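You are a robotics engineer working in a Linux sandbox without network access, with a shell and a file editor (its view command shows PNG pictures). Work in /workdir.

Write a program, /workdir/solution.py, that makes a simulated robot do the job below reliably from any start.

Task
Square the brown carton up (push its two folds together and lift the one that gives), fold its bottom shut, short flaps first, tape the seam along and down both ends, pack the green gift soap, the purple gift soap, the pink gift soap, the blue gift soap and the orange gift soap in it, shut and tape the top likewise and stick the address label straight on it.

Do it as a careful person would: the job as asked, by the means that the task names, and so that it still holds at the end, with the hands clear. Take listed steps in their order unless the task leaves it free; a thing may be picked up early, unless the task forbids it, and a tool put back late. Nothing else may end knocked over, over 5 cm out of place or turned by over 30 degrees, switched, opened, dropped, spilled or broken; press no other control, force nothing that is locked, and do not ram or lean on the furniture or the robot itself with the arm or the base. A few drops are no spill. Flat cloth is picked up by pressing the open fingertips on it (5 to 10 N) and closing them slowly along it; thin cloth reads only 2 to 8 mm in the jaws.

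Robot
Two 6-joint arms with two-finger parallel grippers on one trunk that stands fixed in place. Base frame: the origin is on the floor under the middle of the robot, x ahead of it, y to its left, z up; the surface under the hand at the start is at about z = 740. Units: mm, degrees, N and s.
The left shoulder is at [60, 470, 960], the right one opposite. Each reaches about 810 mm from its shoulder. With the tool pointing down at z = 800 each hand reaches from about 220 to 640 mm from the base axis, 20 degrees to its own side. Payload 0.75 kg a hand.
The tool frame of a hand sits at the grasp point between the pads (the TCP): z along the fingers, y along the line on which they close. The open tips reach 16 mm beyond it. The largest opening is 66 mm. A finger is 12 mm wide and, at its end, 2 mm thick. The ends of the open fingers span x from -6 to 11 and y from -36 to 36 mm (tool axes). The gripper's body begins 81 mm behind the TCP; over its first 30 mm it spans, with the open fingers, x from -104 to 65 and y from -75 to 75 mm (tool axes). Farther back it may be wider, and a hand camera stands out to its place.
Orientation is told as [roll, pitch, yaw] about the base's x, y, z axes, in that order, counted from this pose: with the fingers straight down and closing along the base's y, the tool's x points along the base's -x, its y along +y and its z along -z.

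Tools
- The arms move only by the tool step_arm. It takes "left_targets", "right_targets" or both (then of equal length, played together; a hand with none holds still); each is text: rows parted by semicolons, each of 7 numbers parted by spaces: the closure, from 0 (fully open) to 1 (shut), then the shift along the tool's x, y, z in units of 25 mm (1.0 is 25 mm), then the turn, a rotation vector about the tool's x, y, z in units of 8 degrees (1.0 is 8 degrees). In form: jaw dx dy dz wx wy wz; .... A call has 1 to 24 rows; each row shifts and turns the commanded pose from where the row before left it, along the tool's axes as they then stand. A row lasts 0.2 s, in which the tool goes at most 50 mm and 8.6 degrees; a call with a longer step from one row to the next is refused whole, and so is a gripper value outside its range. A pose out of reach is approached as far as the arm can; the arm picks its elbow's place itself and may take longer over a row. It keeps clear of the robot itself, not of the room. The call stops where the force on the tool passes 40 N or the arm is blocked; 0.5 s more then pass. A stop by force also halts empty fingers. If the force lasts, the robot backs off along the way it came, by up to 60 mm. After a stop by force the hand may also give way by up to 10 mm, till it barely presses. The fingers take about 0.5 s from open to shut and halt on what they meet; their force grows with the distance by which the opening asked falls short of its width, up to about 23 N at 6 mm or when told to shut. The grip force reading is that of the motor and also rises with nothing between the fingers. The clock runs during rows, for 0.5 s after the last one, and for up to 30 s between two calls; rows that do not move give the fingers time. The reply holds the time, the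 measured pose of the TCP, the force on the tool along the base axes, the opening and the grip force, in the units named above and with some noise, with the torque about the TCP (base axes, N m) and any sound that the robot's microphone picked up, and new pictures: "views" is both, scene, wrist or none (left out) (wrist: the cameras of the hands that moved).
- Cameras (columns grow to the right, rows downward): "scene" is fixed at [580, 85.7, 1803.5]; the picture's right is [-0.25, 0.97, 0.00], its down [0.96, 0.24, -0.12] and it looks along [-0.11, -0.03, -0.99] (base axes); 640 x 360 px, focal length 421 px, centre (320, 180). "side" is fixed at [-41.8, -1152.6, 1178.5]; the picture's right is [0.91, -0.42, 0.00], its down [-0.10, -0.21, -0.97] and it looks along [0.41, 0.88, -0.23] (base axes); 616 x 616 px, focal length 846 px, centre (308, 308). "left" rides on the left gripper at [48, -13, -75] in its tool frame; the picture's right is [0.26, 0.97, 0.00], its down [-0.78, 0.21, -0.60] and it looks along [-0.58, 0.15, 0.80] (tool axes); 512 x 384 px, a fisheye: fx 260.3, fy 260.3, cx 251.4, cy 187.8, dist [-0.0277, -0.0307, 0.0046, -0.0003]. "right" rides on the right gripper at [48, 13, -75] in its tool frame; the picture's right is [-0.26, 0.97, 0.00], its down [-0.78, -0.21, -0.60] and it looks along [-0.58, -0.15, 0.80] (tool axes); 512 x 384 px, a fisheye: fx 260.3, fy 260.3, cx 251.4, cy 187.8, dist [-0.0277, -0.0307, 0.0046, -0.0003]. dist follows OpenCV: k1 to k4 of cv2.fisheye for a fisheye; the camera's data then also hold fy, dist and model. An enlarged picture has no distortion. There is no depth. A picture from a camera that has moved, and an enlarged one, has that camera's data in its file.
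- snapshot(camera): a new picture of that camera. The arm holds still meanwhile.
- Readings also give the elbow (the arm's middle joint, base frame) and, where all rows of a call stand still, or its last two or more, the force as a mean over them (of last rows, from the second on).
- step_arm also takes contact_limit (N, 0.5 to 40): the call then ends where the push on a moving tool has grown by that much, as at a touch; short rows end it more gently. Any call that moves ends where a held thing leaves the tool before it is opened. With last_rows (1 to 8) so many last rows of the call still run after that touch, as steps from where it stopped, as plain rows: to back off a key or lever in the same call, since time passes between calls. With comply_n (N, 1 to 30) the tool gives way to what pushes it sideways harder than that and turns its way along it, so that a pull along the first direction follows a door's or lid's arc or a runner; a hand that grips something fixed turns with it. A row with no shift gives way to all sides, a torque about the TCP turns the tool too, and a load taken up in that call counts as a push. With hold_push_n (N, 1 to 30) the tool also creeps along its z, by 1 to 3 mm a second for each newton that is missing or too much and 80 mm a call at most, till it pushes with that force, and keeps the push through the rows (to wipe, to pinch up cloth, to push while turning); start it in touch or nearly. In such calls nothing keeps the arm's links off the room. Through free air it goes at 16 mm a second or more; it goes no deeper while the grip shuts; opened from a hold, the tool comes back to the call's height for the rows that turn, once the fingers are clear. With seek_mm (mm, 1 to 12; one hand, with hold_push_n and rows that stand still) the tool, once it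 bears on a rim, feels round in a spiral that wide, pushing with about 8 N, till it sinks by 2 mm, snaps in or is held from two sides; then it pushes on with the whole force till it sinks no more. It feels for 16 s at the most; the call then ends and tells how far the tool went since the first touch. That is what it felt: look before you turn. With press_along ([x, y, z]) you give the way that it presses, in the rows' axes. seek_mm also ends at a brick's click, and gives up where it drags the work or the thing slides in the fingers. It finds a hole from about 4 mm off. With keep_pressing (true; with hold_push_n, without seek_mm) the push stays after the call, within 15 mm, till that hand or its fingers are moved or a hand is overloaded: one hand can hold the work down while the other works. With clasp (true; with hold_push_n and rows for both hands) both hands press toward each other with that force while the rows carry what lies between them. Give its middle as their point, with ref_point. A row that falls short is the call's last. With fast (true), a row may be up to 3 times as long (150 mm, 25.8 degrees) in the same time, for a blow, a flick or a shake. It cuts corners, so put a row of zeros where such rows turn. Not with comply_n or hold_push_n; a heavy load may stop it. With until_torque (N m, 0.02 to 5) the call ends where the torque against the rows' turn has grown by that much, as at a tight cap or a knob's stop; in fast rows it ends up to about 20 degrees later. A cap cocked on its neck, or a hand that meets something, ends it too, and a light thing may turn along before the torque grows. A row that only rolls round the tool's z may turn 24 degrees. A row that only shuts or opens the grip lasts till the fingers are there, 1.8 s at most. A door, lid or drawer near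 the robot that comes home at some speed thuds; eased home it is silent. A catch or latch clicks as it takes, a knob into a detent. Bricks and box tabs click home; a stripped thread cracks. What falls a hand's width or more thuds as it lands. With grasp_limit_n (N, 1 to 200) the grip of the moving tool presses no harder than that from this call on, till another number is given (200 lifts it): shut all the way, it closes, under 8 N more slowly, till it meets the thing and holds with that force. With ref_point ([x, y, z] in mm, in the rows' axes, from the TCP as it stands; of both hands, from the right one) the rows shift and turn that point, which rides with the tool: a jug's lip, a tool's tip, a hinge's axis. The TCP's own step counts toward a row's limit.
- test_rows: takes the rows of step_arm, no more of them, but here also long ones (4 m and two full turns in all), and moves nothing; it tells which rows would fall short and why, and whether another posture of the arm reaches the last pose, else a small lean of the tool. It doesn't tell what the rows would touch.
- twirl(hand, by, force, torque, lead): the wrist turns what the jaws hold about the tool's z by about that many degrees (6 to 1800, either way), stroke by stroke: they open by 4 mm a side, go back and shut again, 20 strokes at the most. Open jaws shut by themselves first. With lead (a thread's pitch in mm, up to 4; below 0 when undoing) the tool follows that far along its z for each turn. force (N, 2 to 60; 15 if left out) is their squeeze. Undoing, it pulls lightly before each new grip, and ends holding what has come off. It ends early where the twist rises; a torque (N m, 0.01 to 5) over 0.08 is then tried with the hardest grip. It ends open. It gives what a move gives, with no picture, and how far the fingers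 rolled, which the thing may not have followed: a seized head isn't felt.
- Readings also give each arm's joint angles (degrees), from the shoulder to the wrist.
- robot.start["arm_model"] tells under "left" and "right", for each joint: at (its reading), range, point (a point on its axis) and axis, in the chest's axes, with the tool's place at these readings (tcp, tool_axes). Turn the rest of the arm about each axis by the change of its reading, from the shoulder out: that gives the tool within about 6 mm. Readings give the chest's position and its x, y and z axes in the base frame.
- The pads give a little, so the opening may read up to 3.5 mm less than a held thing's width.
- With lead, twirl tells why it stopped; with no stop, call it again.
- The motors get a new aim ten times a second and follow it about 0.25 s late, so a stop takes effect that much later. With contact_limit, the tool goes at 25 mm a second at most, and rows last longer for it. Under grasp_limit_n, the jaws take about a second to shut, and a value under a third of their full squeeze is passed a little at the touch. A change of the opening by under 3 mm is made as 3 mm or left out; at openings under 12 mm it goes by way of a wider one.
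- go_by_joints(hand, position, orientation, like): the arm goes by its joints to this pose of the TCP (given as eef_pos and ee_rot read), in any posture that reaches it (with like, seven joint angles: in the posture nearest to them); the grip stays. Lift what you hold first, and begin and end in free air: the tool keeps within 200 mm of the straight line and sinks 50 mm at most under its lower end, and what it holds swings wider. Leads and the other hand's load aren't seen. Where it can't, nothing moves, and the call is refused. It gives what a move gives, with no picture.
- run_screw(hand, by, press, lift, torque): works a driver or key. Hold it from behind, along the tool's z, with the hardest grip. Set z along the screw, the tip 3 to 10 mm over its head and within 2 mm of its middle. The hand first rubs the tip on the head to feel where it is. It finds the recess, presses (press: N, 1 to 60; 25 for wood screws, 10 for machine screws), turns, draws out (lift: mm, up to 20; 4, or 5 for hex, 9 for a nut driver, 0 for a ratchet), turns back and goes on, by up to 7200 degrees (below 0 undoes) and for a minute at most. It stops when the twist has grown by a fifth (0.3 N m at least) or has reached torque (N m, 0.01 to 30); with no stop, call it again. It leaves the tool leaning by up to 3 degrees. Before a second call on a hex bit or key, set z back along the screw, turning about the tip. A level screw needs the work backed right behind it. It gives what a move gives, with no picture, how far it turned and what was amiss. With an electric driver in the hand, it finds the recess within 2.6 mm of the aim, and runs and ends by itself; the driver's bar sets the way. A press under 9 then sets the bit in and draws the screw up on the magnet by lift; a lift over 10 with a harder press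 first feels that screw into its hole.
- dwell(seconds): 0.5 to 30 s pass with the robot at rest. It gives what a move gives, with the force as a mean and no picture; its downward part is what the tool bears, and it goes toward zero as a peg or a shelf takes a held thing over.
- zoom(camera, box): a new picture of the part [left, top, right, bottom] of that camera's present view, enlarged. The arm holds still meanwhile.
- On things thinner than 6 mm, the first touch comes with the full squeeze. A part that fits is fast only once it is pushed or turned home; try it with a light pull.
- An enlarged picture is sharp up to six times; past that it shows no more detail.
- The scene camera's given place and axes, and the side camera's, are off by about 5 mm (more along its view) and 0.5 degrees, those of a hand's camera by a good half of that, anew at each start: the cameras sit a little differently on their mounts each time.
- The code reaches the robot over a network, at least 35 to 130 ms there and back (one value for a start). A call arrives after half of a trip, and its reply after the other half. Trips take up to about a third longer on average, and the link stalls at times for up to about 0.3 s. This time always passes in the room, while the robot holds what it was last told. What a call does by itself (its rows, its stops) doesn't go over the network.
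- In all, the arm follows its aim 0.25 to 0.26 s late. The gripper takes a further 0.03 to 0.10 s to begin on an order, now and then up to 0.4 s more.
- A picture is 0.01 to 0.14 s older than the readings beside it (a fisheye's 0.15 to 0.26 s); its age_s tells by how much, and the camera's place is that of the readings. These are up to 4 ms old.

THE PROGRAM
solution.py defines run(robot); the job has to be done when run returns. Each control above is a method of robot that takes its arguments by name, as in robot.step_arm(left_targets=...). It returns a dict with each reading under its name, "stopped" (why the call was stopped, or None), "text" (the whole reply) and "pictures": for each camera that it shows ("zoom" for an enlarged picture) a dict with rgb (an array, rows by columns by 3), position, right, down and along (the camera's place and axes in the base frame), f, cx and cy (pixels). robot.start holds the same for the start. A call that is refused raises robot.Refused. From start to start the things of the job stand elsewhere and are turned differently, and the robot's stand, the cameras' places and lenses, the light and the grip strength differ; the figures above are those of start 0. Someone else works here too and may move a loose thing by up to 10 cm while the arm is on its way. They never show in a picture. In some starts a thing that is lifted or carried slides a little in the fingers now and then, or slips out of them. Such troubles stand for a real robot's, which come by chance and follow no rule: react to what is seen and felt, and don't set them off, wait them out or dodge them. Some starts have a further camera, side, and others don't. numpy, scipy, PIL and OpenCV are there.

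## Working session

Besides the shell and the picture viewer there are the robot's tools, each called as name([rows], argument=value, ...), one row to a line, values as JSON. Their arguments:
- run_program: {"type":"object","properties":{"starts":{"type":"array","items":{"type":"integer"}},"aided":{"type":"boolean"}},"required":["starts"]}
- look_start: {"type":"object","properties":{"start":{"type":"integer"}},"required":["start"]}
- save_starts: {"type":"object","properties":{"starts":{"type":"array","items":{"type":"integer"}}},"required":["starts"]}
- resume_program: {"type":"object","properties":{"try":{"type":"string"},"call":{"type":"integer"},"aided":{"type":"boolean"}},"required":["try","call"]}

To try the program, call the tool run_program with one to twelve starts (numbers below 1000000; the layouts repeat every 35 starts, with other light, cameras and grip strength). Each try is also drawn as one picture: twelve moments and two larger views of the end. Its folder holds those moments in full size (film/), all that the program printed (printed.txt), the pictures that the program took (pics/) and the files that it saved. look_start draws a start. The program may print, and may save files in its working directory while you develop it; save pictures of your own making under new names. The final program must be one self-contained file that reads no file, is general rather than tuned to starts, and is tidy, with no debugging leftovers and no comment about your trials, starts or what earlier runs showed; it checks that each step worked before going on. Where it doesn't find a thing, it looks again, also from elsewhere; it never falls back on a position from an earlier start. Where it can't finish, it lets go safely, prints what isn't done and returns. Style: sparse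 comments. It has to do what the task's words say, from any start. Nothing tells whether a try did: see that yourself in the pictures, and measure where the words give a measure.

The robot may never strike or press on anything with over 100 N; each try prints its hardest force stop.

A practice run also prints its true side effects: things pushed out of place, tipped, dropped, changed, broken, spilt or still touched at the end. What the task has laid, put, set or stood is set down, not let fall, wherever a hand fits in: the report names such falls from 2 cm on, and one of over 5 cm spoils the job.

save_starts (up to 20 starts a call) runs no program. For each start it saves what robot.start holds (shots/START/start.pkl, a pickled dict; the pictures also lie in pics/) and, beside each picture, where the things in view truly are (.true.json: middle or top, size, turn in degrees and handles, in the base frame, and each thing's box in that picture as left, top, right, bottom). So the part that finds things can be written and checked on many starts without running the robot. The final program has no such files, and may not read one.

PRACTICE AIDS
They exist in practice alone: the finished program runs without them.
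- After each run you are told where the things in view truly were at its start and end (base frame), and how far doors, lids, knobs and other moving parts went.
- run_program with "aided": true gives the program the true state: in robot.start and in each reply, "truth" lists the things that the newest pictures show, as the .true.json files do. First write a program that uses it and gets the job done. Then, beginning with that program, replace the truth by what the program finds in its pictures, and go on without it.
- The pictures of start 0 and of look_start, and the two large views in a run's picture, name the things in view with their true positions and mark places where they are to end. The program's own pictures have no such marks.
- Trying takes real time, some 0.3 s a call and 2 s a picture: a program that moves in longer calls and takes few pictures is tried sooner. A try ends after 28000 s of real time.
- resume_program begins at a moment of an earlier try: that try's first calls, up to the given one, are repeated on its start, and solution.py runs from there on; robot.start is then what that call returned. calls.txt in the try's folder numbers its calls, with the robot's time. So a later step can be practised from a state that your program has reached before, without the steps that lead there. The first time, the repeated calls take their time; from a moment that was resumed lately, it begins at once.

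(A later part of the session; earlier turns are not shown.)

run_program(starts=[175,176,177,178,179,180,181,182,183,184,185,186])

```text
start 175: the program ran to its end; ended at 1487 s after 858 calls; force stops 0; side effects: none; picture: runs/144_start175/film.png
truly, at the start (base frame, mm): brown carton middle [495.0, 65.0, 742.0], turned -90.0 degrees; green gift soap middle [445.0, 365.0, 764.0], turned -87.0 degrees; brown carton inside top [455.0, 65.0, 818.0], turned -90.0 degrees; purple gift soap middle [445.0, 255.0, 764.0], turned -94.0 degrees; pink gift soap middle [530.0, 365.0, 764.0], turned -92.0 degrees; blue gift soap middle [530.0, 255.0, 764.0], turned -85.0 degrees; orange gift soap middle [615.0, 310.0, 764.0], turned -88.0 degrees; address label middle [435.0, -421.0, 824.0], turned -90.0 degrees; brown carton back bottom flap middle [411.0, -85.0, 751.0], turned to 0.0 degrees (shut 90.0, open 0.0); brown carton front bottom flap middle [411.0, 65.0, 742.0], turned to 0.0 degrees (shut 90.0, open 0.0); brown carton left bottom flap middle [415.0, 100.0, 748.0], turned to 0.0 degrees (shut 90.0, open 0.0); brown carton back wall middle [495.0, -85.0, 751.0], turned to 178.0 degrees (shut 90.0, open 0.0); brown carton left wall middle [495.0, 100.0, 748.0], turned to 2.0 degrees (shut 90.0, open 0.0); soap board middle [530.0, 310.0, 744.0], turned -90.0 degrees; brown carton back top flap middle [579.0, -85.0, 751.0], turned to 0.0 degrees (shut 90.0, open 0.0); brown carton front top flap middle [579.0, 65.0, 742.0], turned to 0.0 degrees (shut 90.0, open 0.0)
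truly, at the end (base frame, mm): brown carton middle [362.0, -143.0, 787.0], turned 138.0 degrees; green gift soap middle [441.0, -145.0, 762.0], turned -133.0 degrees; brown carton inside top [413.0, -85.0, 748.0], turned 138.0 degrees; purple gift soap middle [342.0, -57.0, 762.0], turned -127.0 degrees; pink gift soap middle [393.0, -100.0, 758.0], turned -132.0 degrees; blue gift soap middle [436.0, -132.0, 792.0], turned -127.0 degrees; orange gift soap middle [355.0, -61.0, 792.0], turned -128.0 degrees; address label middle [388.0, -110.0, 835.0], turned -129.0 degrees
truly, parts that move: brown carton back bottom flap turns from 90 (shut) to 0 (open) degrees: 0 at the start, -3 to 90.3 on the way, 90 at the end; brown carton front bottom flap turns from 90 (shut) to 0 (open) degrees: 0 at the start, -7.9 to 90.3 on the way, 90 at the end; brown carton left bottom flap turns from 90 (shut) to 0 (open) degrees: 0 at the start, 0 to 151.5 on the way, 89.7 at the end; brown carton back wall turns from 90 (shut) to 0 (open) degrees: 178 at the start, 45 to 178 on the way, 92.5 at the end; brown carton left wall turns from 90 (shut) to 0 (open) degrees: 2 at the start, 2 to 135 on the way, 87.5 at the end; brown carton back top flap turns from 90 (shut) to 0 (open) degrees: 0 at the start, -60 to 90.3 on the way, 90.2 at the end; brown carton front top flap turns from 90 (shut) to 0 (open) degrees: 0 at the start, -54.6 to 90.3 on the way, 90.3 at the end; brown carton left top flap turns from 90 (shut) to 0 (open) degrees: 0 at the start, 0 to 105.7 on the way, 89.9 at the end
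The carton is packed, taped and labelled.

start 176: the program ran to its end; ended at 1524 s after 869 calls; force stops 0; side effects: none; picture: runs/144_start176/film.png
truly, at the start (base frame, mm): brown carton middle [351.0, 13.0, 742.0], turned -88.0 degrees; green gift soap middle [484.0, 169.0, 764.0], turned 5.0 degrees; brown carton inside top [311.0, 12.0, 818.0], turned -88.0 degrees; purple gift soap middle [594.0, 174.0, 764.0], turned -2.0 degrees; pink gift soap middle [481.0, 254.0, 764.0], turned 0.0 degrees; blue gift soap middle [591.0, 258.0, 764.0], turned 7.0 degrees; orange gift soap middle [532.0, 341.0, 764.0], turned 4.0 degrees; address label middle [325.0, -515.0, 824.0], turned -91.0 degrees; brown carton back wall middle [355.0, -137.0, 751.0], turned to 178.0 degrees (shut 90.0, open 0.0); brown carton left wall middle [350.0, 48.0, 748.0], turned to 2.0 degrees (shut 90.0, open 0.0); brown carton back bottom flap middle [271.0, -139.0, 751.0], turned to 0.0 degrees (shut 90.0, open 0.0); brown carton front bottom flap middle [267.0, 10.0, 742.0], turned to 0.0 degrees (shut 90.0, open 0.0); brown carton back top flap middle [439.0, -135.0, 751.0], turned to 0.0 degrees (shut 90.0, open 0.0); brown carton left bottom flap middle [270.0, 46.0, 748.0], turned to 0.0 degrees (shut 90.0, open 0.0); brown carton front top flap middle [435.0, 15.0, 742.0], turned to 0.0 degrees (shut 90.0, open 0.0); brown carton right wall middle [356.0, -172.0, 744.0], turned to 2.0 degrees (shut 90.0, open 0.0)
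truly, at the end (base frame, mm): brown carton middle [322.0, -183.0, 787.0], turned 138.0 degrees; green gift soap middle [408.0, -187.0, 762.0], turned 47.0 degrees; brown carton inside top [373.0, -126.0, 748.0], turned 138.0 degrees; purple gift soap middle [311.0, -100.0, 762.0], turned -129.0 degrees; pink gift soap middle [357.0, -143.0, 758.0], turned 48.0 degrees; blue gift soap middle [401.0, -177.0, 792.0], turned -135.0 degrees; orange gift soap middle [322.0, -104.0, 792.0], turned 45.0 degrees; address label middle [352.0, -153.0, 835.0], turned -131.0 degrees; label feeder middle [351.0, -515.0, 786.0], turned -91.0 degrees
truly, parts that move: brown carton back wall turns from 90 (shut) to 0 (open) degrees: 178 at the start, 45 to 178 on the way, 92.3 at the end; brown carton left wall turns from 90 (shut) to 0 (open) degrees: 2 at the start, 2 to 135 on the way, 87.7 at the end; brown carton back bottom flap turns from 90 (shut) to 0 (open) degrees: 0 at the start, -1.8 to 90.4 on the way, 90 at the end; brown carton front bottom flap turns from 90 (shut) to 0 (open) degrees: 0 at the start, -5.2 to 90.3 on the way, 90 at the end; brown carton back top flap turns from 90 (shut) to 0 (open) degrees: 0 at the start, -59.6 to 90.3 on the way, 90.2 at the end; brown carton left bottom flap turns from 90 (shut) to 0 (open) degrees: 0 at the start, 0 to 150.3 on the way, 89.7 at the end; brown carton front top flap turns from 90 (shut) to 0 (open) degrees: 0 at the start, -54.4 to 90.3 on the way, 90.3 at the end; brown carton right wall turns from 90 (shut) to 0 (open) degrees: 2 at the start, 2 to 135 on the way, 87.7 at the end
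The carton is packed, taped and labelled.

start 177: the program ran to its end; ended at 1390 s after 843 calls; force stops 0; side effects: none; picture: runs/144_start177/film.png
truly, at the start (base frame, mm): brown carton middle [445.0, 83.0, 742.0], turned -113.0 degrees; green gift soap middle [426.0, 421.0, 764.0], turned -81.0 degrees; brown carton inside top [409.0, 99.0, 818.0], turned -113.0 degrees; purple gift soap middle [437.0, 312.0, 764.0], turned -88.0 degrees; pink gift soap middle [510.0, 431.0, 764.0], turned -86.0 degrees; blue gift soap middle [522.0, 321.0, 764.0], turned -79.0 degrees; orange gift soap middle [601.0, 385.0, 764.0], turned -82.0 degrees; address label middle [410.0, -429.0, 824.0], turned -92.0 degrees; brown carton back bottom flap middle [309.0, -21.0, 751.0], turned to 0.0 degrees (shut 90.0, open 0.0); brown carton back wall middle [386.0, -54.0, 751.0], turned to 178.0 degrees (shut 90.0, open 0.0); brown carton right bottom flap middle [299.0, -55.0, 744.0], turned to -0.0 degrees (shut 90.0, open 0.0); brown carton right wall middle [372.0, -87.0, 744.0], turned to 2.0 degrees (shut 90.0, open 0.0); brown carton front bottom flap middle [368.0, 117.0, 742.0], turned to 0.0 degrees (shut 90.0, open 0.0); brown carton left bottom flap middle [386.0, 147.0, 748.0], turned to 0.0 degrees (shut 90.0, open 0.0); brown carton back top flap middle [463.0, -87.0, 751.0], turned to 0.0 degrees (shut 90.0, open 0.0); brown carton left wall middle [459.0, 116.0, 748.0], turned to 2.0 degrees (shut 90.0, open 0.0)
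truly, at the end (base frame, mm): brown carton middle [347.0, -148.0, 787.0], turned 141.0 degrees; green gift soap middle [432.0, -144.0, 762.0], turned -129.0 degrees; brown carton inside top [396.0, -88.0, 748.0], turned 141.0 degrees; purple gift soap middle [334.0, -62.0, 762.0], turned -128.0 degrees; pink gift soap middle [383.0, -101.0, 758.0], turned -129.0 degrees; blue gift soap middle [423.0, -140.0, 792.0], turned -124.0 degrees; orange gift soap middle [344.0, -66.0, 792.0], turned -136.0 degrees; address label middle [372.0, -111.0, 835.0], turned -129.0 degrees
truly, parts that move: brown carton back bottom flap turns from 90 (shut) to 0 (open) degrees: 0 at the start, -1.6 to 90.3 on the way, 90 at the end; brown carton back wall turns from 90 (shut) to 0 (open) degrees: 178 at the start, 45 to 178 on the way, 92 at the end; brown carton right bottom flap turns from 90 (shut) to 0 (open) degrees: -0 at the start, -0 to 147.4 on the way, 89.7 at the end; brown carton right wall turns from 90 (shut) to 0 (open) degrees: 2 at the start, 2 to 135 on the way, 88 at the end; brown carton front bottom flap turns from 90 (shut) to 0 (open) degrees: 0 at the start, -4.3 to 90.3 on the way, 90 at the end; brown carton left bottom flap turns from 90 (shut) to 0 (open) degrees: 0 at the start, 0 to 150.9 on the way, 89.7 at the end; brown carton back top flap turns from 90 (shut) to 0 (open) degrees: 0 at the start, -59.3 to 90.3 on the way, 90.2 at the end; brown carton left wall turns from 90 (shut) to 0 (open) degrees: 2 at the start, 2 to 135 on the way, 88 at the end
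The carton is packed, taped and labelled.

start 178: the program ran to its end; ended at 1255 s after 679 calls; force stops 0; side effects: none; picture: runs/144_start178/film.png
truly, at the start (base frame, mm): brown carton middle [445.0, 65.0, 742.0], turned -90.0 degrees; green gift soap middle [340.0, 258.0, 764.0], turned -5.0 degrees; brown carton inside top [405.0, 65.0, 818.0], turned -90.0 degrees; purple gift soap middle [449.0, 242.0, 764.0], turned -13.0 degrees; pink gift soap middle [353.0, 342.0, 764.0], turned -11.0 degrees; blue gift soap middle [461.0, 326.0, 764.0], turned -3.0 degrees; orange gift soap middle [420.0, 418.0, 764.0], turned -6.0 degrees; address label middle [362.0, -396.0, 824.0], turned -90.0 degrees; brown carton back bottom flap middle [361.0, -85.0, 751.0], turned to 0.0 degrees (shut 90.0, open 0.0); brown carton front bottom flap middle [361.0, 65.0, 742.0], turned to 0.0 degrees (shut 90.0, open 0.0); brown carton left bottom flap middle [365.0, 100.0, 748.0], turned to 0.0 degrees (shut 90.0, open 0.0); brown carton back wall middle [445.0, -85.0, 751.0], turned to 178.0 degrees (shut 90.0, open 0.0); soap board middle [407.0, 334.0, 744.0], turned -9.0 degrees; brown carton left wall middle [445.0, 100.0, 748.0], turned to 2.0 degrees (shut 90.0, open 0.0); brown carton back top flap middle [529.0, -85.0, 751.0], turned to 0.0 degrees (shut 90.0, open 0.0); brown carton front top flap middle [529.0, 65.0, 742.0], turned to 0.0 degrees (shut 90.0, open 0.0)
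truly, at the end (base frame, mm): brown carton middle [349.0, -109.0, 787.0], turned 148.0 degrees; green gift soap middle [427.0, -100.0, 762.0], turned -123.0 degrees; brown carton inside top [389.0, -44.0, 748.0], turned 148.0 degrees; purple gift soap middle [309.0, -26.0, 762.0], turned -118.0 degrees; pink gift soap middle [371.0, -63.0, 758.0], turned -122.0 degrees; blue gift soap middle [417.0, -92.0, 792.0], turned -119.0 degrees; orange gift soap middle [323.0, -32.0, 792.0], turned -122.0 degrees; address label middle [362.0, -396.0, 824.0], turned -90.0 degrees
truly, parts that move: brown carton back bottom flap turns from 90 (shut) to 0 (open) degrees: 0 at the start, -1.6 to 90.4 on the way, 90 at the end; brown carton front bottom flap turns from 90 (shut) to 0 (open) degrees: 0 at the start, -8.4 to 90.4 on the way, 90 at the end; brown carton left bottom flap turns from 90 (shut) to 0 (open) degrees: 0 at the start, 0 to 155.7 on the way, 89.7 at the end; brown carton back wall turns from 90 (shut) to 0 (open) degrees: 178 at the start, 45 to 178 on the way, 92.5 at the end; brown carton left wall turns from 90 (shut) to 0 (open) degrees: 2 at the start, 2 to 135 on the way, 87.5 at the end; brown carton back top flap turns from 90 (shut) to 0 (open) degrees: 0 at the start, -59.9 to 17.7 on the way, -0.1 at the end; brown carton front top flap turns from 90 (shut) to 0 (open) degrees: 0 at the start, -55.2 to 2.9 on the way, -26.7 at the end; brown carton left top flap turns from 90 (shut) to 0 (open) degrees: 0 at the start, 0 to 105.8 on the way, 59.1 at the end
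Stopped, as the right hand cannot reach [279. -80. 967.] and on. Not done: fold the top; tape the top; stick the label on

start 179: the program ran to its end; ended at 648 s after 346 calls; force stops 3, the hardest at 51 N; side effects: none; picture: runs/144_start179/film.png
truly, at the start (base frame, mm): brown carton middle [445.0, 102.0, 742.0], turned -100.0 degrees; green gift soap middle [506.0, 351.0, 764.0], turned 96.0 degrees; brown carton inside top [406.0, 109.0, 818.0], turned -100.0 degrees; purple gift soap middle [501.0, 461.0, 764.0], turned 89.0 degrees; pink gift soap middle [421.0, 347.0, 764.0], turned 91.0 degrees; blue gift soap middle [416.0, 457.0, 764.0], turned 98.0 degrees; orange gift soap middle [333.0, 398.0, 764.0], turned 95.0 degrees; address label middle [380.0, -380.0, 824.0], turned -91.0 degrees; brown carton back bottom flap middle [337.0, -31.0, 751.0], turned to 0.0 degrees (shut 90.0, open 0.0); brown carton back wall middle [420.0, -46.0, 751.0], turned to 178.0 degrees (shut 90.0, open 0.0); brown carton front bottom flap middle [363.0, 116.0, 742.0], turned to 0.0 degrees (shut 90.0, open 0.0); brown carton left bottom flap middle [373.0, 150.0, 748.0], turned to 0.0 degrees (shut 90.0, open 0.0); brown carton back top flap middle [502.0, -60.0, 751.0], turned to 0.0 degrees (shut 90.0, open 0.0); brown carton left wall middle [451.0, 137.0, 748.0], turned to 2.0 degrees (shut 90.0, open 0.0); brown carton front top flap middle [528.0, 88.0, 742.0], turned to 0.0 degrees (shut 90.0, open 0.0); brown carton left top flap middle [530.0, 123.0, 748.0], turned to 0.0 degrees (shut 90.0, open 0.0)
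truly, at the end (base frame, mm): brown carton middle [328.0, -103.0, 861.0], turned -41.0 degrees; green gift soap middle [506.0, 351.0, 764.0], turned 96.0 degrees; brown carton inside top [378.0, -45.0, 901.0], turned -41.0 degrees; purple gift soap middle [501.0, 461.0, 764.0], turned 89.0 degrees; pink gift soap middle [421.0, 347.0, 764.0], turned 91.0 degrees; blue gift soap middle [416.0, 457.0, 764.0], turned 98.0 degrees; orange gift soap middle [333.0, 398.0, 764.0], turned 95.0 degrees; address label middle [380.0, -380.0, 824.0], turned -91.0 degrees
truly, parts that move: brown carton back bottom flap turns from 90 (shut) to 0 (open) degrees: 0 at the start, -1.6 to 90.4 on the way, 53.3 at the end; brown carton back wall turns from 90 (shut) to 0 (open) degrees: 178 at the start, 45 to 178 on the way, 92.6 at the end; brown carton front bottom flap turns from 90 (shut) to 0 (open) degrees: 0 at the start, -4.5 to 90.5 on the way, 52.8 at the end; brown carton left bottom flap turns from 90 (shut) to 0 (open) degrees: 0 at the start, 0 to 156.8 on the way, 94 at the end; brown carton back top flap turns from 90 (shut) to 0 (open) degrees: 0 at the start, 0 to 1.2 on the way, 0.4 at the end; brown carton left wall turns from 90 (shut) to 0 (open) degrees: 2 at the start, 2 to 135 on the way, 87.4 at the end; brown carton front top flap turns from 90 (shut) to 0 (open) degrees: 0 at the start, 0 to 6.9 on the way, 1 at the end; brown carton left top flap turns from 90 (shut) to 0 (open) degrees: 0 at the start, 0 to 0 on the way, -0 at the end
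Stopped, as stopped in row 3 (right hand): the force on the tool passed its limit at 48 N (the readings are from after the stop); the commanded pose is now the measured one. Not done: tape the bottom; turn the carton over; move it to the soaps; break its flaps in; pack the green soap; pack the purple soap; pack the pink soap; pack the blue soap; pack the orange soap; spread its flaps; move it back; fold the top; tape the top; stick the label on

start 180: the program ran to its end; ended at 1392 s after 820 calls; force stops 0; side effects: none; picture: runs/144_start180/film.png
truly, at the start (base frame, mm): brown carton middle [496.0, 58.0, 742.0], turned -104.0 degrees; green gift soap middle [394.0, 383.0, 764.0], turned -72.0 degrees; brown carton inside top [457.0, 68.0, 818.0], turned -104.0 degrees; purple gift soap middle [423.0, 276.0, 764.0], turned -79.0 degrees; pink gift soap middle [476.0, 405.0, 764.0], turned -77.0 degrees; blue gift soap middle [505.0, 299.0, 764.0], turned -70.0 degrees; orange gift soap middle [572.0, 374.0, 764.0], turned -73.0 degrees; address label middle [421.0, -417.0, 824.0], turned -90.0 degrees; brown carton back bottom flap middle [377.0, -66.0, 751.0], turned to 0.0 degrees (shut 90.0, open 0.0); soap board middle [490.0, 352.0, 744.0], turned -75.0 degrees; brown carton right bottom flap middle [372.0, -101.0, 744.0], turned to -0.0 degrees (shut 90.0, open 0.0); brown carton front bottom flap middle [414.0, 79.0, 742.0], turned to 0.0 degrees (shut 90.0, open 0.0); brown carton back wall middle [459.0, -87.0, 751.0], turned to 178.0 degrees (shut 90.0, open 0.0); brown carton left bottom flap middle [427.0, 112.0, 748.0], turned to 0.0 degrees (shut 90.0, open 0.0); brown carton left wall middle [504.0, 92.0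, 748.0], turned to 2.0 degrees (shut 90.0, open 0.0); brown carton back top flap middle [540.0, -108.0, 751.0], turned to 0.0 degrees (shut 90.0, open 0.0)
truly, at the end (base frame, mm): brown carton middle [369.0, -134.0, 787.0], turned 138.0 degrees; green gift soap middle [449.0, -138.0, 762.0], turned -133.0 degrees; brown carton inside top [421.0, -77.0, 748.0], turned 138.0 degrees; purple gift soap middle [349.0, -48.0, 762.0], turned -127.0 degrees; pink gift soap middle [402.0, -92.0, 758.0], turned -132.0 degrees; blue gift soap middle [445.0, -125.0, 792.0], turned -129.0 degrees; orange gift soap middle [363.0, -55.0, 792.0], turned -130.0 degrees; address label middle [395.0, -98.0, 835.0], turned -131.0 degrees
truly, parts that move: brown carton back bottom flap turns from 90 (shut) to 0 (open) degrees: 0 at the start, -1.7 to 90.3 on the way, 90 at the end; brown carton right bottom flap turns from 90 (shut) to 0 (open) degrees: -0 at the start, -0 to 147.8 on the way, 89.7 at the end; brown carton front bottom flap turns from 90 (shut) to 0 (open) degrees: 0 at the start, -5.4 to 90.3 on the way, 90 at the end; brown carton back wall turns from 90 (shut) to 0 (open) degrees: 178 at the start, 45 to 178 on the way, 92.5 at the end; brown carton left bottom flap turns from 90 (shut) to 0 (open) degrees: 0 at the start, 0 to 151.9 on the way, 89.7 at the end; brown carton left wall turns from 90 (shut) to 0 (open) degrees: 2 at the start, 2 to 135 on the way, 87.5 at the end; brown carton back top flap turns from 90 (shut) to 0 (open) degrees: 0 at the start, -60.3 to 90.3 on the way, 90.2 at the end; brown carton left top flap turns from 90 (shut) to 0 (open) degrees: 0 at the start, 0 to 105.6 on the way, 89.9 at the end
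The carton is packed, taped and labelled.

start 181: the program ran to its end; ended at 1507 s after 890 calls; force stops 0; side effects: none; picture: runs/144_start181/film.png
truly, at the start (base frame, mm): brown carton middle [459.0, 7.0, 742.0], turned -76.0 degrees; green gift soap middle [695.0, 394.0, 764.0], turned -171.0 degrees; brown carton inside top [420.0, -3.0, 818.0], turned -76.0 degrees; purple gift soap middle [585.0, 383.0, 764.0], turned -178.0 degrees; pink gift soap middle [704.0, 310.0, 764.0], turned -176.0 degrees; blue gift soap middle [594.0, 298.0, 764.0], turned -169.0 degrees; orange gift soap middle [658.0, 219.0, 764.0], turned -172.0 degrees; address label middle [417.0, -476.0, 824.0], turned -91.0 degrees; brown carton left bottom flap middle [373.0, 21.0, 748.0], turned to 0.0 degrees (shut 90.0, open 0.0); brown carton front bottom flap middle [377.0, -14.0, 742.0], turned to 0.0 degrees (shut 90.0, open 0.0); brown carton back bottom flap middle [414.0, -159.0, 751.0], turned to 0.0 degrees (shut 90.0, open 0.0); brown carton left wall middle [450.0, 41.0, 748.0], turned to 2.0 degrees (shut 90.0, open 0.0); brown carton right bottom flap middle [427.0, -192.0, 744.0], turned to -0.0 degrees (shut 90.0, open 0.0); brown carton back wall middle [496.0, -138.0, 751.0], turned to 178.0 degrees (shut 90.0, open 0.0); brown carton left top flap middle [527.0, 61.0, 748.0], turned to 0.0 degrees (shut 90.0, open 0.0); brown carton front top flap middle [540.0, 28.0, 742.0], turned to 0.0 degrees (shut 90.0, open 0.0)
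truly, at the end (base frame, mm): brown carton middle [368.0, -169.0, 787.0], turned 135.0 degrees; green gift soap middle [448.0, -165.0, 762.0], turned 46.0 degrees; brown carton inside top [423.0, -115.0, 748.0], turned 135.0 degrees; purple gift soap middle [362.0, -83.0, 762.0], turned 42.0 degrees; pink gift soap middle [410.0, -121.0, 758.0], turned 49.0 degrees; blue gift soap middle [446.0, -166.0, 792.0], turned 51.0 degrees; orange gift soap middle [369.0, -83.0, 792.0], turned 53.0 degrees; address label middle [397.0, -135.0, 835.0], turned -135.0 degrees
truly, parts that move: brown carton left bottom flap turns from 90 (shut) to 0 (open) degrees: 0 at the start, 0 to 148.2 on the way, 89.7 at the end; brown carton front bottom flap turns from 90 (shut) to 0 (open) degrees: 0 at the start, -4.9 to 90.3 on the way, 90 at the end; brown carton back bottom flap turns from 90 (shut) to 0 (open) degrees: 0 at the start, -1.9 to 90.3 on the way, 90 at the end; brown carton left wall turns from 90 (shut) to 0 (open) degrees: 2 at the start, 2 to 135 on the way, 87.8 at the end; brown carton right bottom flap turns from 90 (shut) to 0 (open) degrees: -0 at the start, -0.1 to 151.7 on the way, 89.7 at the end; brown carton back wall turns from 90 (shut) to 0 (open) degrees: 178 at the start, 45 to 178 on the way, 92.2 at the end; brown carton left top flap turns from 90 (shut) to 0 (open) degrees: 0 at the start, 0 to 104.4 on the way, 89.9 at the end; brown carton front top flap turns from 90 (shut) to 0 (open) degrees: 0 at the start, -55 to 90.3 on the way, 90.2 at the end
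The carton is packed, taped and labelled.

start 182: the program ran to its end; ended at 1435 s after 846 calls; force stops 0; side effects: none; picture: runs/144_start182/film.png
truly, at the start (base frame, mm): brown carton middle [411.0, 112.0, 742.0], turned -91.0 degrees; green gift soap middle [371.0, 313.0, 764.0], turned -2.0 degrees; brown carton inside top [371.0, 113.0, 818.0], turned -91.0 degrees; purple gift soap middle [481.0, 304.0, 764.0], turned -9.0 degrees; pink gift soap middle [378.0, 398.0, 764.0], turned -7.0 degrees; blue gift soap middle [488.0, 388.0, 764.0], turned 0.0 degrees; orange gift soap middle [441.0, 478.0, 764.0], turned -3.0 degrees; address label middle [374.0, -345.0, 824.0], turned -90.0 degrees; label feeder middle [400.0, -345.0, 786.0], turned -90.0 degrees; soap board middle [433.0, 393.0, 744.0], turned -5.0 degrees; tape board middle [454.0, -279.0, 744.0], turned -90.0 degrees; red tape gun middle [462.0, -219.0, 778.0], turned 0.0 degrees; brown carton left bottom flap middle [332.0, 149.0, 748.0], turned to 0.0 degrees (shut 90.0, open 0.0); brown carton left wall middle [412.0, 147.0, 748.0], turned to 2.0 degrees (shut 90.0, open 0.0); brown carton left top flap middle [491.0, 145.0, 748.0], turned to 0.0 degrees (shut 90.0, open 0.0)
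truly, at the end (base frame, mm): brown carton middle [349.0, -74.0, 787.0], turned 144.0 degrees; green gift soap middle [431.0, -68.0, 762.0], turned -126.0 degrees; brown carton inside top [394.0, -11.0, 748.0], turned 144.0 degrees; purple gift soap middle [322.0, 8.0, 762.0], turned -121.0 degrees; pink gift soap middle [377.0, -28.0, 758.0], turned -125.0 degrees; blue gift soap middle [425.0, -62.0, 792.0], turned -124.0 degrees; orange gift soap middle [335.0, 5.0, 792.0], turned -125.0 degrees; address label middle [371.0, -38.0, 835.0], turned -125.0 degrees
truly, parts that move: brown carton left bottom flap turns from 90 (shut) to 0 (open) degrees: 0 at the start, 0 to 155.3 on the way, 89.7 at the end; brown carton left wall turns from 90 (shut) to 0 (open) degrees: 2 at the start, 2 to 135 on the way, 89 at the end; brown carton left top flap turns from 90 (shut) to 0 (open) degrees: 0 at the start, 0 to 105.6 on the way, 89.9 at the end; brown carton front top flap turns from 90 (shut) to 0 (open) degrees: 0 at the start, -54.8 to 90.3 on the way, 90.2 at the end; brown carton front bottom flap turns from 90 (shut) to 0 (open) degrees: 0 at the start, -6 to 90.4 on the way, 90 at the end; brown carton back top flap turns from 90 (shut) to 0 (open) degrees: 0 at the start, -60.3 to 90.3 on the way, 90.2 at the end; brown carton back wall turns from 90 (shut) to 0 (open) degrees: 178 at the start, 45 to 178 on the way, 91 at the end; brown carton right wall turns from 90 (shut) to 0 (open) degrees: 2 at the start, 2 to 135 on the way, 89 at the end
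The carton is packed, taped and labelled.

start 183: the program ran to its end; ended at 1814 s after 1187 calls; force stops 0; side effects: none; picture: runs/144_start183/film.png
truly, at the start (base frame, mm): brown carton middle [486.0, 84.0, 742.0], turned -88.0 degrees; green gift soap middle [355.0, 440.0, 764.0], turned -98.0 degrees; brown carton inside top [446.0, 82.0, 818.0], turned -88.0 degrees; purple gift soap middle [334.0, 332.0, 764.0], turned -105.0 degrees; pink gift soap middle [438.0, 424.0, 764.0], turned -103.0 degrees; blue gift soap middle [418.0, 316.0, 764.0], turned -96.0 degrees; orange gift soap middle [511.0, 354.0, 764.0], turned -99.0 degrees; address label middle [390.0, -383.0, 824.0], turned -90.0 degrees; label feeder middle [416.0, -383.0, 786.0], turned -90.0 degrees; soap board middle [428.0, 370.0, 744.0], turned -101.0 degrees; tape board middle [471.0, -317.0, 744.0], turned -90.0 degrees; red tape gun middle [479.0, -257.0, 778.0], turned 0.0 degrees; brown carton left bottom flap middle [404.0, 116.0, 748.0], turned to 0.0 degrees (shut 90.0, open 0.0); brown carton left wall middle [484.0, 119.0, 748.0], turned to 2.0 degrees (shut 90.0, open 0.0)
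truly, at the end (base frame, mm): brown carton middle [348.0, -117.0, 787.0], turned 142.0 degrees; green gift soap middle [428.0, -115.0, 762.0], turned -131.0 degrees; brown carton inside top [396.0, -56.0, 748.0], turned 142.0 degrees; purple gift soap middle [325.0, -31.0, 762.0], turned -122.0 degrees; pink gift soap middle [378.0, -70.0, 758.0], turned -128.0 degrees; blue gift soap middle [423.0, -97.0, 792.0], turned -123.0 degrees; orange gift soap middle [336.0, -35.0, 792.0], turned -133.0 degrees; address label middle [371.0, -79.0, 835.0], turned -127.0 degrees
truly, parts that move: brown carton left bottom flap turns from 90 (shut) to 0 (open) degrees: 0 at the start, 0 to 155.5 on the way, 89.7 at the end; brown carton left wall turns from 90 (shut) to 0 (open) degrees: 2 at the start, 2 to 135 on the way, 87.7 at the end; brown carton left top flap turns from 90 (shut) to 0 (open) degrees: 0 at the start, 0 to 105.6 on the way, 89.9 at the end; brown carton front top flap turns from 90 (shut) to 0 (open) degrees: 0 at the start, -52.5 to 90.3 on the way, 90.1 at the end; brown carton front bottom flap turns from 90 (shut) to 0 (open) degrees: 0 at the start, -4.2 to 90.4 on the way, 90 at the end; brown carton back wall turns from 90 (shut) to 0 (open) degrees: 178 at the start, 45 to 178 on the way, 92.3 at the end; brown carton back bottom flap turns from 90 (shut) to 0 (open) degrees: 0 at the start, -1.6 to 90.4 on the way, 90 at the end; brown carton right bottom flap turns from 90 (shut) to 0 (open) degrees: -0 at the start, -0.1 to 141.9 on the way, 89.7 at the end
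The carton is packed, taped and labelled.

start 184: the program ran to its end; ended at 1434 s after 862 calls; force stops 0; side effects: none; picture: runs/144_start184/film.png
truly, at the start (base frame, mm): brown carton middle [451.0, 45.0, 742.0], turned -80.0 degrees; green gift soap middle [569.0, 422.0, 764.0], turned -177.0 degrees; brown carton inside top [412.0, 38.0, 818.0], turned -80.0 degrees; purple gift soap middle [459.0, 422.0, 764.0], turned 176.0 degrees; pink gift soap middle [569.0, 337.0, 764.0], turned 178.0 degrees; blue gift soap middle [459.0, 337.0, 764.0], turned -175.0 degrees; orange gift soap middle [514.0, 252.0, 764.0], turned -178.0 degrees; address label middle [423.0, -426.0, 824.0], turned -90.0 degrees; brown carton front bottom flap middle [369.0, 31.0, 742.0], turned to 0.0 degrees (shut 90.0, open 0.0); brown carton left bottom flap middle [366.0, 66.0, 748.0], turned to 0.0 degrees (shut 90.0, open 0.0); brown carton back bottom flap middle [394.0, -117.0, 751.0], turned to 0.0 degrees (shut 90.0, open 0.0); brown carton left wall middle [445.0, 80.0, 748.0], turned to 2.0 degrees (shut 90.0, open 0.0); brown carton back wall middle [477.0, -102.0, 751.0], turned to 178.0 degrees (shut 90.0, open 0.0); brown carton right bottom flap middle [404.0, -151.0, 744.0], turned to -0.0 degrees (shut 90.0, open 0.0); brown carton left top flap middle [524.0, 94.0, 748.0], turned to 0.0 degrees (shut 90.0, open 0.0); brown carton front top flap middle [534.0, 60.0, 742.0], turned to 0.0 degrees (shut 90.0, open 0.0)
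truly, at the end (base frame, mm): brown carton middle [369.0, -141.0, 787.0], turned 134.0 degrees; green gift soap middle [466.0, -144.0, 762.0], turned 51.0 degrees; brown carton inside top [424.0, -88.0, 748.0], turned 134.0 degrees; purple gift soap middle [358.0, -55.0, 762.0], turned 44.0 degrees; pink gift soap middle [404.0, -101.0, 758.0], turned 43.0 degrees; blue gift soap middle [443.0, -143.0, 792.0], turned -135.0 degrees; orange gift soap middle [366.0, -64.0, 792.0], turned 48.0 degrees; address label middle [397.0, -113.0, 835.0], turned -128.0 degrees
truly, parts that move: brown carton front bottom flap turns from 90 (shut) to 0 (open) degrees: 0 at the start, -2.3 to 90.3 on the way, 90 at the end; brown carton left bottom flap turns from 90 (shut) to 0 (open) degrees: 0 at the start, 0 to 150.5 on the way, 89.7 at the end; brown carton back bottom flap turns from 90 (shut) to 0 (open) degrees: 0 at the start, -2.6 to 90.3 on the way, 90 at the end; brown carton left wall turns from 90 (shut) to 0 (open) degrees: 2 at the start, 2 to 134.3 on the way, 88 at the end; brown carton back wall turns from 90 (shut) to 0 (open) degrees: 178 at the start, 45.7 to 178 on the way, 92 at the end; brown carton right bottom flap turns from 90 (shut) to 0 (open) degrees: -0 at the start, -0.4 to 142.5 on the way, 89.7 at the end; brown carton left top flap turns from 90 (shut) to 0 (open) degrees: 0 at the start, 0 to 101.7 on the way, 89.9 at the end; brown carton front top flap turns from 90 (shut) to 0 (open) degrees: 0 at the start, -54.5 to 90.3 on the way, 90.2 at the end
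The carton is packed, taped and labelled.

start 185: the program ran to its end; ended at 1480 s after 911 calls; force stops 0; side effects: none; picture: runs/144_start185/film.png
truly, at the start (base frame, mm): brown carton middle [453.0, -69.0, 742.0], turned -92.0 degrees; green gift soap middle [342.0, 293.0, 764.0], turned -90.0 degrees; brown carton inside top [413.0, -67.0, 818.0], turned -92.0 degrees; purple gift soap middle [336.0, 183.0, 764.0], turned -97.0 degrees; pink gift soap middle [426.0, 288.0, 764.0], turned -95.0 degrees; blue gift soap middle [421.0, 178.0, 764.0], turned -88.0 degrees; orange gift soap middle [508.0, 229.0, 764.0], turned -91.0 degrees; address label middle [366.0, -528.0, 824.0], turned -90.0 degrees; soap board middle [424.0, 233.0, 744.0], turned -93.0 degrees; brown carton back bottom flap middle [364.0, -216.0, 751.0], turned to 0.0 degrees (shut 90.0, open 0.0); brown carton front bottom flap middle [369.0, -66.0, 742.0], turned to 0.0 degrees (shut 90.0, open 0.0); brown carton left bottom flap middle [374.0, -31.0, 748.0], turned to 0.0 degrees (shut 90.0, open 0.0); brown carton right bottom flap middle [367.0, -251.0, 744.0], turned to -0.0 degrees (shut 90.0, open 0.0); brown carton back wall middle [448.0, -219.0, 751.0], turned to 178.0 degrees (shut 90.0, open 0.0); brown carton left wall middle [454.0, -34.0, 748.0], turned to 2.0 degrees (shut 90.0, open 0.0); brown carton right wall middle [446.0, -254.0, 744.0], turned to 2.0 degrees (shut 90.0, open 0.0)
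truly, at the end (base frame, mm): brown carton middle [346.0, -161.0, 787.0], turned 137.0 degrees; green gift soap middle [429.0, -161.0, 762.0], turned -132.0 degrees; brown carton inside top [399.0, -105.0, 748.0], turned 137.0 degrees; purple gift soap middle [342.0, -68.0, 762.0], turned -135.0 degrees; pink gift soap middle [387.0, -114.0, 758.0], turned -131.0 degrees; blue gift soap middle [431.0, -144.0, 792.0], turned -122.0 degrees; orange gift soap middle [346.0, -79.0, 792.0], turned -132.0 degrees; address label middle [376.0, -128.0, 835.0], turned -131.0 degrees; label feeder middle [392.0, -528.0, 786.0], turned -90.0 degrees
truly, parts that move: brown carton back bottom flap turns from 90 (shut) to 0 (open) degrees: 0 at the start, -1.7 to 90.3 on the way, 90 at the end; brown carton front bottom flap turns from 90 (shut) to 0 (open) degrees: 0 at the start, -4.5 to 90.3 on the way, 90 at the end; brown carton left bottom flap turns from 90 (shut) to 0 (open) degrees: 0 at the start, 0 to 146.2 on the way, 89.7 at the end; brown carton right bottom flap turns from 90 (shut) to 0 (open) degrees: -0 at the start, -0 to 151.5 on the way, 89.7 at the end; brown carton back wall turns from 90 (shut) to 0 (open) degrees: 178 at the start, 45 to 178 on the way, 92.6 at the end; brown carton left wall turns from 90 (shut) to 0 (open) degrees: 2 at the start, 2 to 135 on the way, 87.4 at the end; brown carton right wall turns from 90 (shut) to 0 (open) degrees: 2 at the start, 2 to 135 on the way, 87.4 at the end; brown carton left top flap turns from 90 (shut) to 0 (open) degrees: 0 at the start, 0 to 105.7 on the way, 89.9 at the end
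The carton is packed, taped and labelled.

start 186: the program ran to its end; ended at 1413 s after 853 calls; force stops 0; side effects: none; picture: runs/144_start186/film.png
truly, at the start (base frame, mm): brown carton middle [453.0, 92.0, 742.0], turned -80.0 degrees; green gift soap middle [437.0, 457.0, 764.0], turned -93.0 degrees; brown carton inside top [414.0, 85.0, 818.0], turned -80.0 degrees; purple gift soap middle [425.0, 348.0, 764.0], turned -100.0 degrees; pink gift soap middle [521.0, 449.0, 764.0], turned -98.0 degrees; blue gift soap middle [510.0, 339.0, 764.0], turned -91.0 degrees; orange gift soap middle [600.0, 385.0, 764.0], turned -94.0 degrees; address label middle [446.0, -379.0, 824.0], turned -92.0 degrees; brown carton back bottom flap middle [396.0, -70.0, 751.0], turned to 0.0 degrees (shut 90.0, open 0.0); brown carton front bottom flap middle [370.0, 78.0, 742.0], turned to 0.0 degrees (shut 90.0, open 0.0); brown carton left bottom flap middle [368.0, 113.0, 748.0], turned to 0.0 degrees (shut 90.0, open 0.0); brown carton back wall middle [479.0, -55.0, 751.0], turned to 178.0 degrees (shut 90.0, open 0.0); brown carton left wall middle [446.0, 127.0, 748.0], turned to 2.0 degrees (shut 90.0, open 0.0); brown carton back top flap middle [561.0, -41.0, 751.0], turned to 0.0 degrees (shut 90.0, open 0.0); brown carton front top flap middle [535.0, 107.0, 742.0], turned to 0.0 degrees (shut 90.0, open 0.0); brown carton left top flap middle [525.0, 141.0, 748.0], turned to 0.0 degrees (shut 90.0, open 0.0)
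truly, at the end (base frame, mm): brown carton middle [371.0, -109.0, 787.0], turned 141.0 degrees; green gift soap middle [454.0, -112.0, 762.0], turned -130.0 degrees; brown carton inside top [420.0, -49.0, 748.0], turned 141.0 degrees; purple gift soap middle [357.0, -28.0, 762.0], turned -129.0 degrees; pink gift soap middle [405.0, -70.0, 758.0], turned -129.0 degrees; blue gift soap middle [445.0, -103.0, 792.0], turned -129.0 degrees; orange gift soap middle [362.0, -33.0, 792.0], turned -127.0 degrees; address label middle [397.0, -72.0, 835.0], turned -130.0 degrees
truly, parts that move: brown carton back bottom flap turns from 90 (shut) to 0 (open) degrees: 0 at the start, -1.7 to 90.4 on the way, 90 at the end; brown carton front bottom flap turns from 90 (shut) to 0 (open) degrees: 0 at the start, -5.8 to 90.4 on the way, 90 at the end; brown carton left bottom flap turns from 90 (shut) to 0 (open) degrees: 0 at the start, 0 to 155 on the way, 89.7 at the end; brown carton back wall turns from 90 (shut) to 0 (open) degrees: 178 at the start, 45 to 178 on the way, 92.3 at the end; brown carton left wall turns from 90 (shut) to 0 (open) degrees: 2 at the start, 2 to 135 on the way, 87.7 at the end; brown carton back top flap turns from 90 (shut) to 0 (open) degrees: 0 at the start, -60.1 to 90.3 on the way, 90.2 at the end; brown carton front top flap turns from 90 (shut) to 0 (open) degrees: 0 at the start, -55.3 to 90.3 on the way, 90.3 at the end; brown carton left top flap turns from 90 (shut) to 0 (open) degrees: 0 at the start, 0 to 105.8 on the way, 90 at the end
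The carton is packed, taped and labelled.
```

View /workdir/runs/144_start178/film.png

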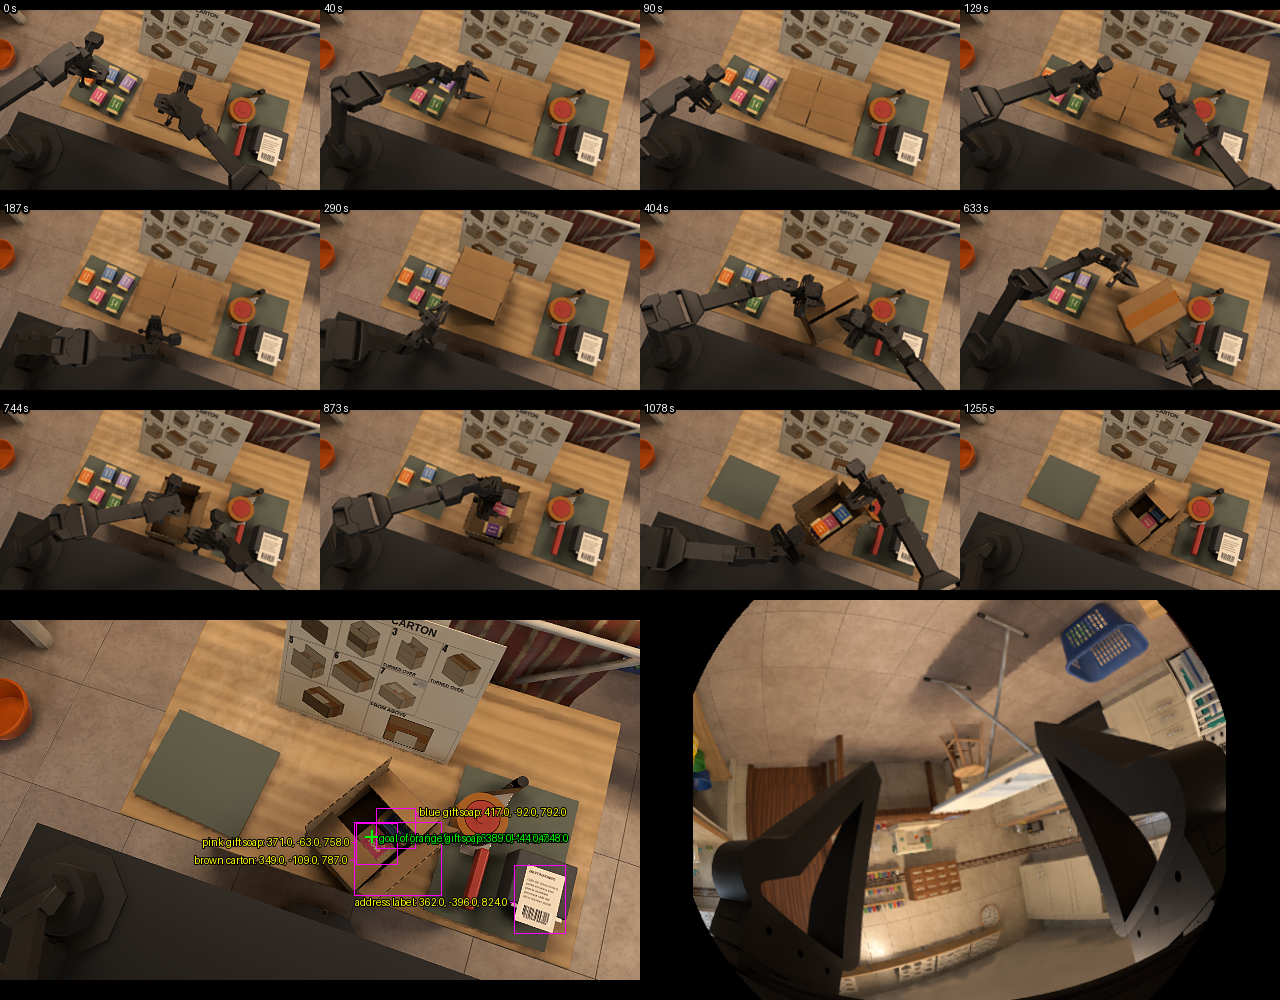

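```bash
cd /workdir && tail -75 runs/144_start178/calls.txt | cut -c1-170; cat dev/cp.py; cat mk3.sh
```

```text
605 1079.8 s step_arm
606 1080.8 s step_arm
607 1081.8 s step_arm
608 1083.1 s step_arm
609 1084.2 s step_arm
610 1085.0 s step_arm
611 1085.9 s step_arm
612 1086.9 s step_arm
613 1088.1 s step_arm
614 1088.9 s step_arm
615 1089.9 s step_arm
616 1090.9 s step_arm
617 1091.8 s step_arm
618 1092.6 s step_arm
619 1093.6 s step_arm
620 1094.5 s step_arm
621 1095.5 s step_arm
622 1096.6 s step_arm
623 1097.4 s step_arm
624 1098.4 s step_arm
625 1099.3 s step_arm
626 1100.1 s step_arm
627 1100.9 s step_arm
628 1102.0 s step_arm
629 1102.8 s step_arm
630 1103.7 s step_arm
631 1106.1 s step_arm
632 1110.0 s step_arm
633 1111.5 s step_arm
634 1112.5 s step_arm
635 1113.6 s step_arm
636 1114.6 s step_arm
637 1115.6 s step_arm
638 1116.7 s step_arm
639 1117.5 s step_arm
640 1118.5 s step_arm
641 1119.5 s step_arm
642 1120.6 s step_arm
643 1121.7 s step_arm
644 1123.0 s step_arm
645 1125.1 s step_arm
646 1126.3 s step_arm
647 1128.3 s step_arm
648 1129.2 s go_by_joints
649 1130.0 s go_by_joints
650 1135.1 s step_arm
651 1135.2 s zoom
652 1161.2 s step_arm
653 1162.2 s step_arm
654 1163.3 s step_arm
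655 1164.3 s step_arm
656 1165.8 s step_arm
657 1167.8 s step_arm
658 1169.0 s step_arm
659 1174.3 s step_arm
660 1174.4 s zoom
661 1201.1 s step_arm
662 1202.1 s step_arm
663 1203.1 s step_arm
664 1204.2 s step_arm
665 1205.2 s step_arm
666 1206.6 s step_arm
667 1208.6 s step_arm
668 1209.8 s step_arm
669 1215.1 s step_arm
670 1215.2 s zoom
671 1240.5 s step_arm
672 1241.5 s step_arm
673 1242.6 s step_arm
674 1243.6 s step_arm
675 1244.6 s step_arm
676 1246.1 s step_arm
677 1248.1 s step_arm
678 1249.3 s step_arm
679 1254.7 s step_arm
"cp.py run start t0 t1 cols scale [step]: montage of a clean run's pictures between two times"
import sys,glob
sys.path.insert(0,'/workdir'); from mont import mont
run,st,t0,t1,cols,sc=sys.argv[1:7]; d=f'/workdir/runs/{run}_start{st}'
calls=[l.split() for l in open(d+'/calls.txt') if l.split()[-1] in('zoom','snapshot')]
pics=sorted((p for p in glob.glob(d+'/pics/*.png') if not p.split('/')[-1].startswith('000')),key=lambda p:int(p.split('/')[-1].split('_')[0]))
print(len(calls),len(pics))
sel=[(c,p) for c,p in zip(calls,pics) if float(t0)<=float(c[1])<=float(t1)][::int(sys.argv[7]) if len(sys.argv)>7 else 1]
print([(c[0],c[1],p.split('/')[-1][:-9]) for c,p in sel])
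mont([p for c,p in sel],'/workdir/v/a.png',int(cols),float(sc),[f'#{c[0]} {c[1]}s' for c,p in sel])
#!/bin/bash
# mk3.sh 'args of drive'
cd /workdir; cat f/*.py dev/over.py dev/log.py $2 > solution.py; printf "\ndef run(robot): drive(robot,$1)\n" >> solution.py; python3 -m py_compile solution.py
```

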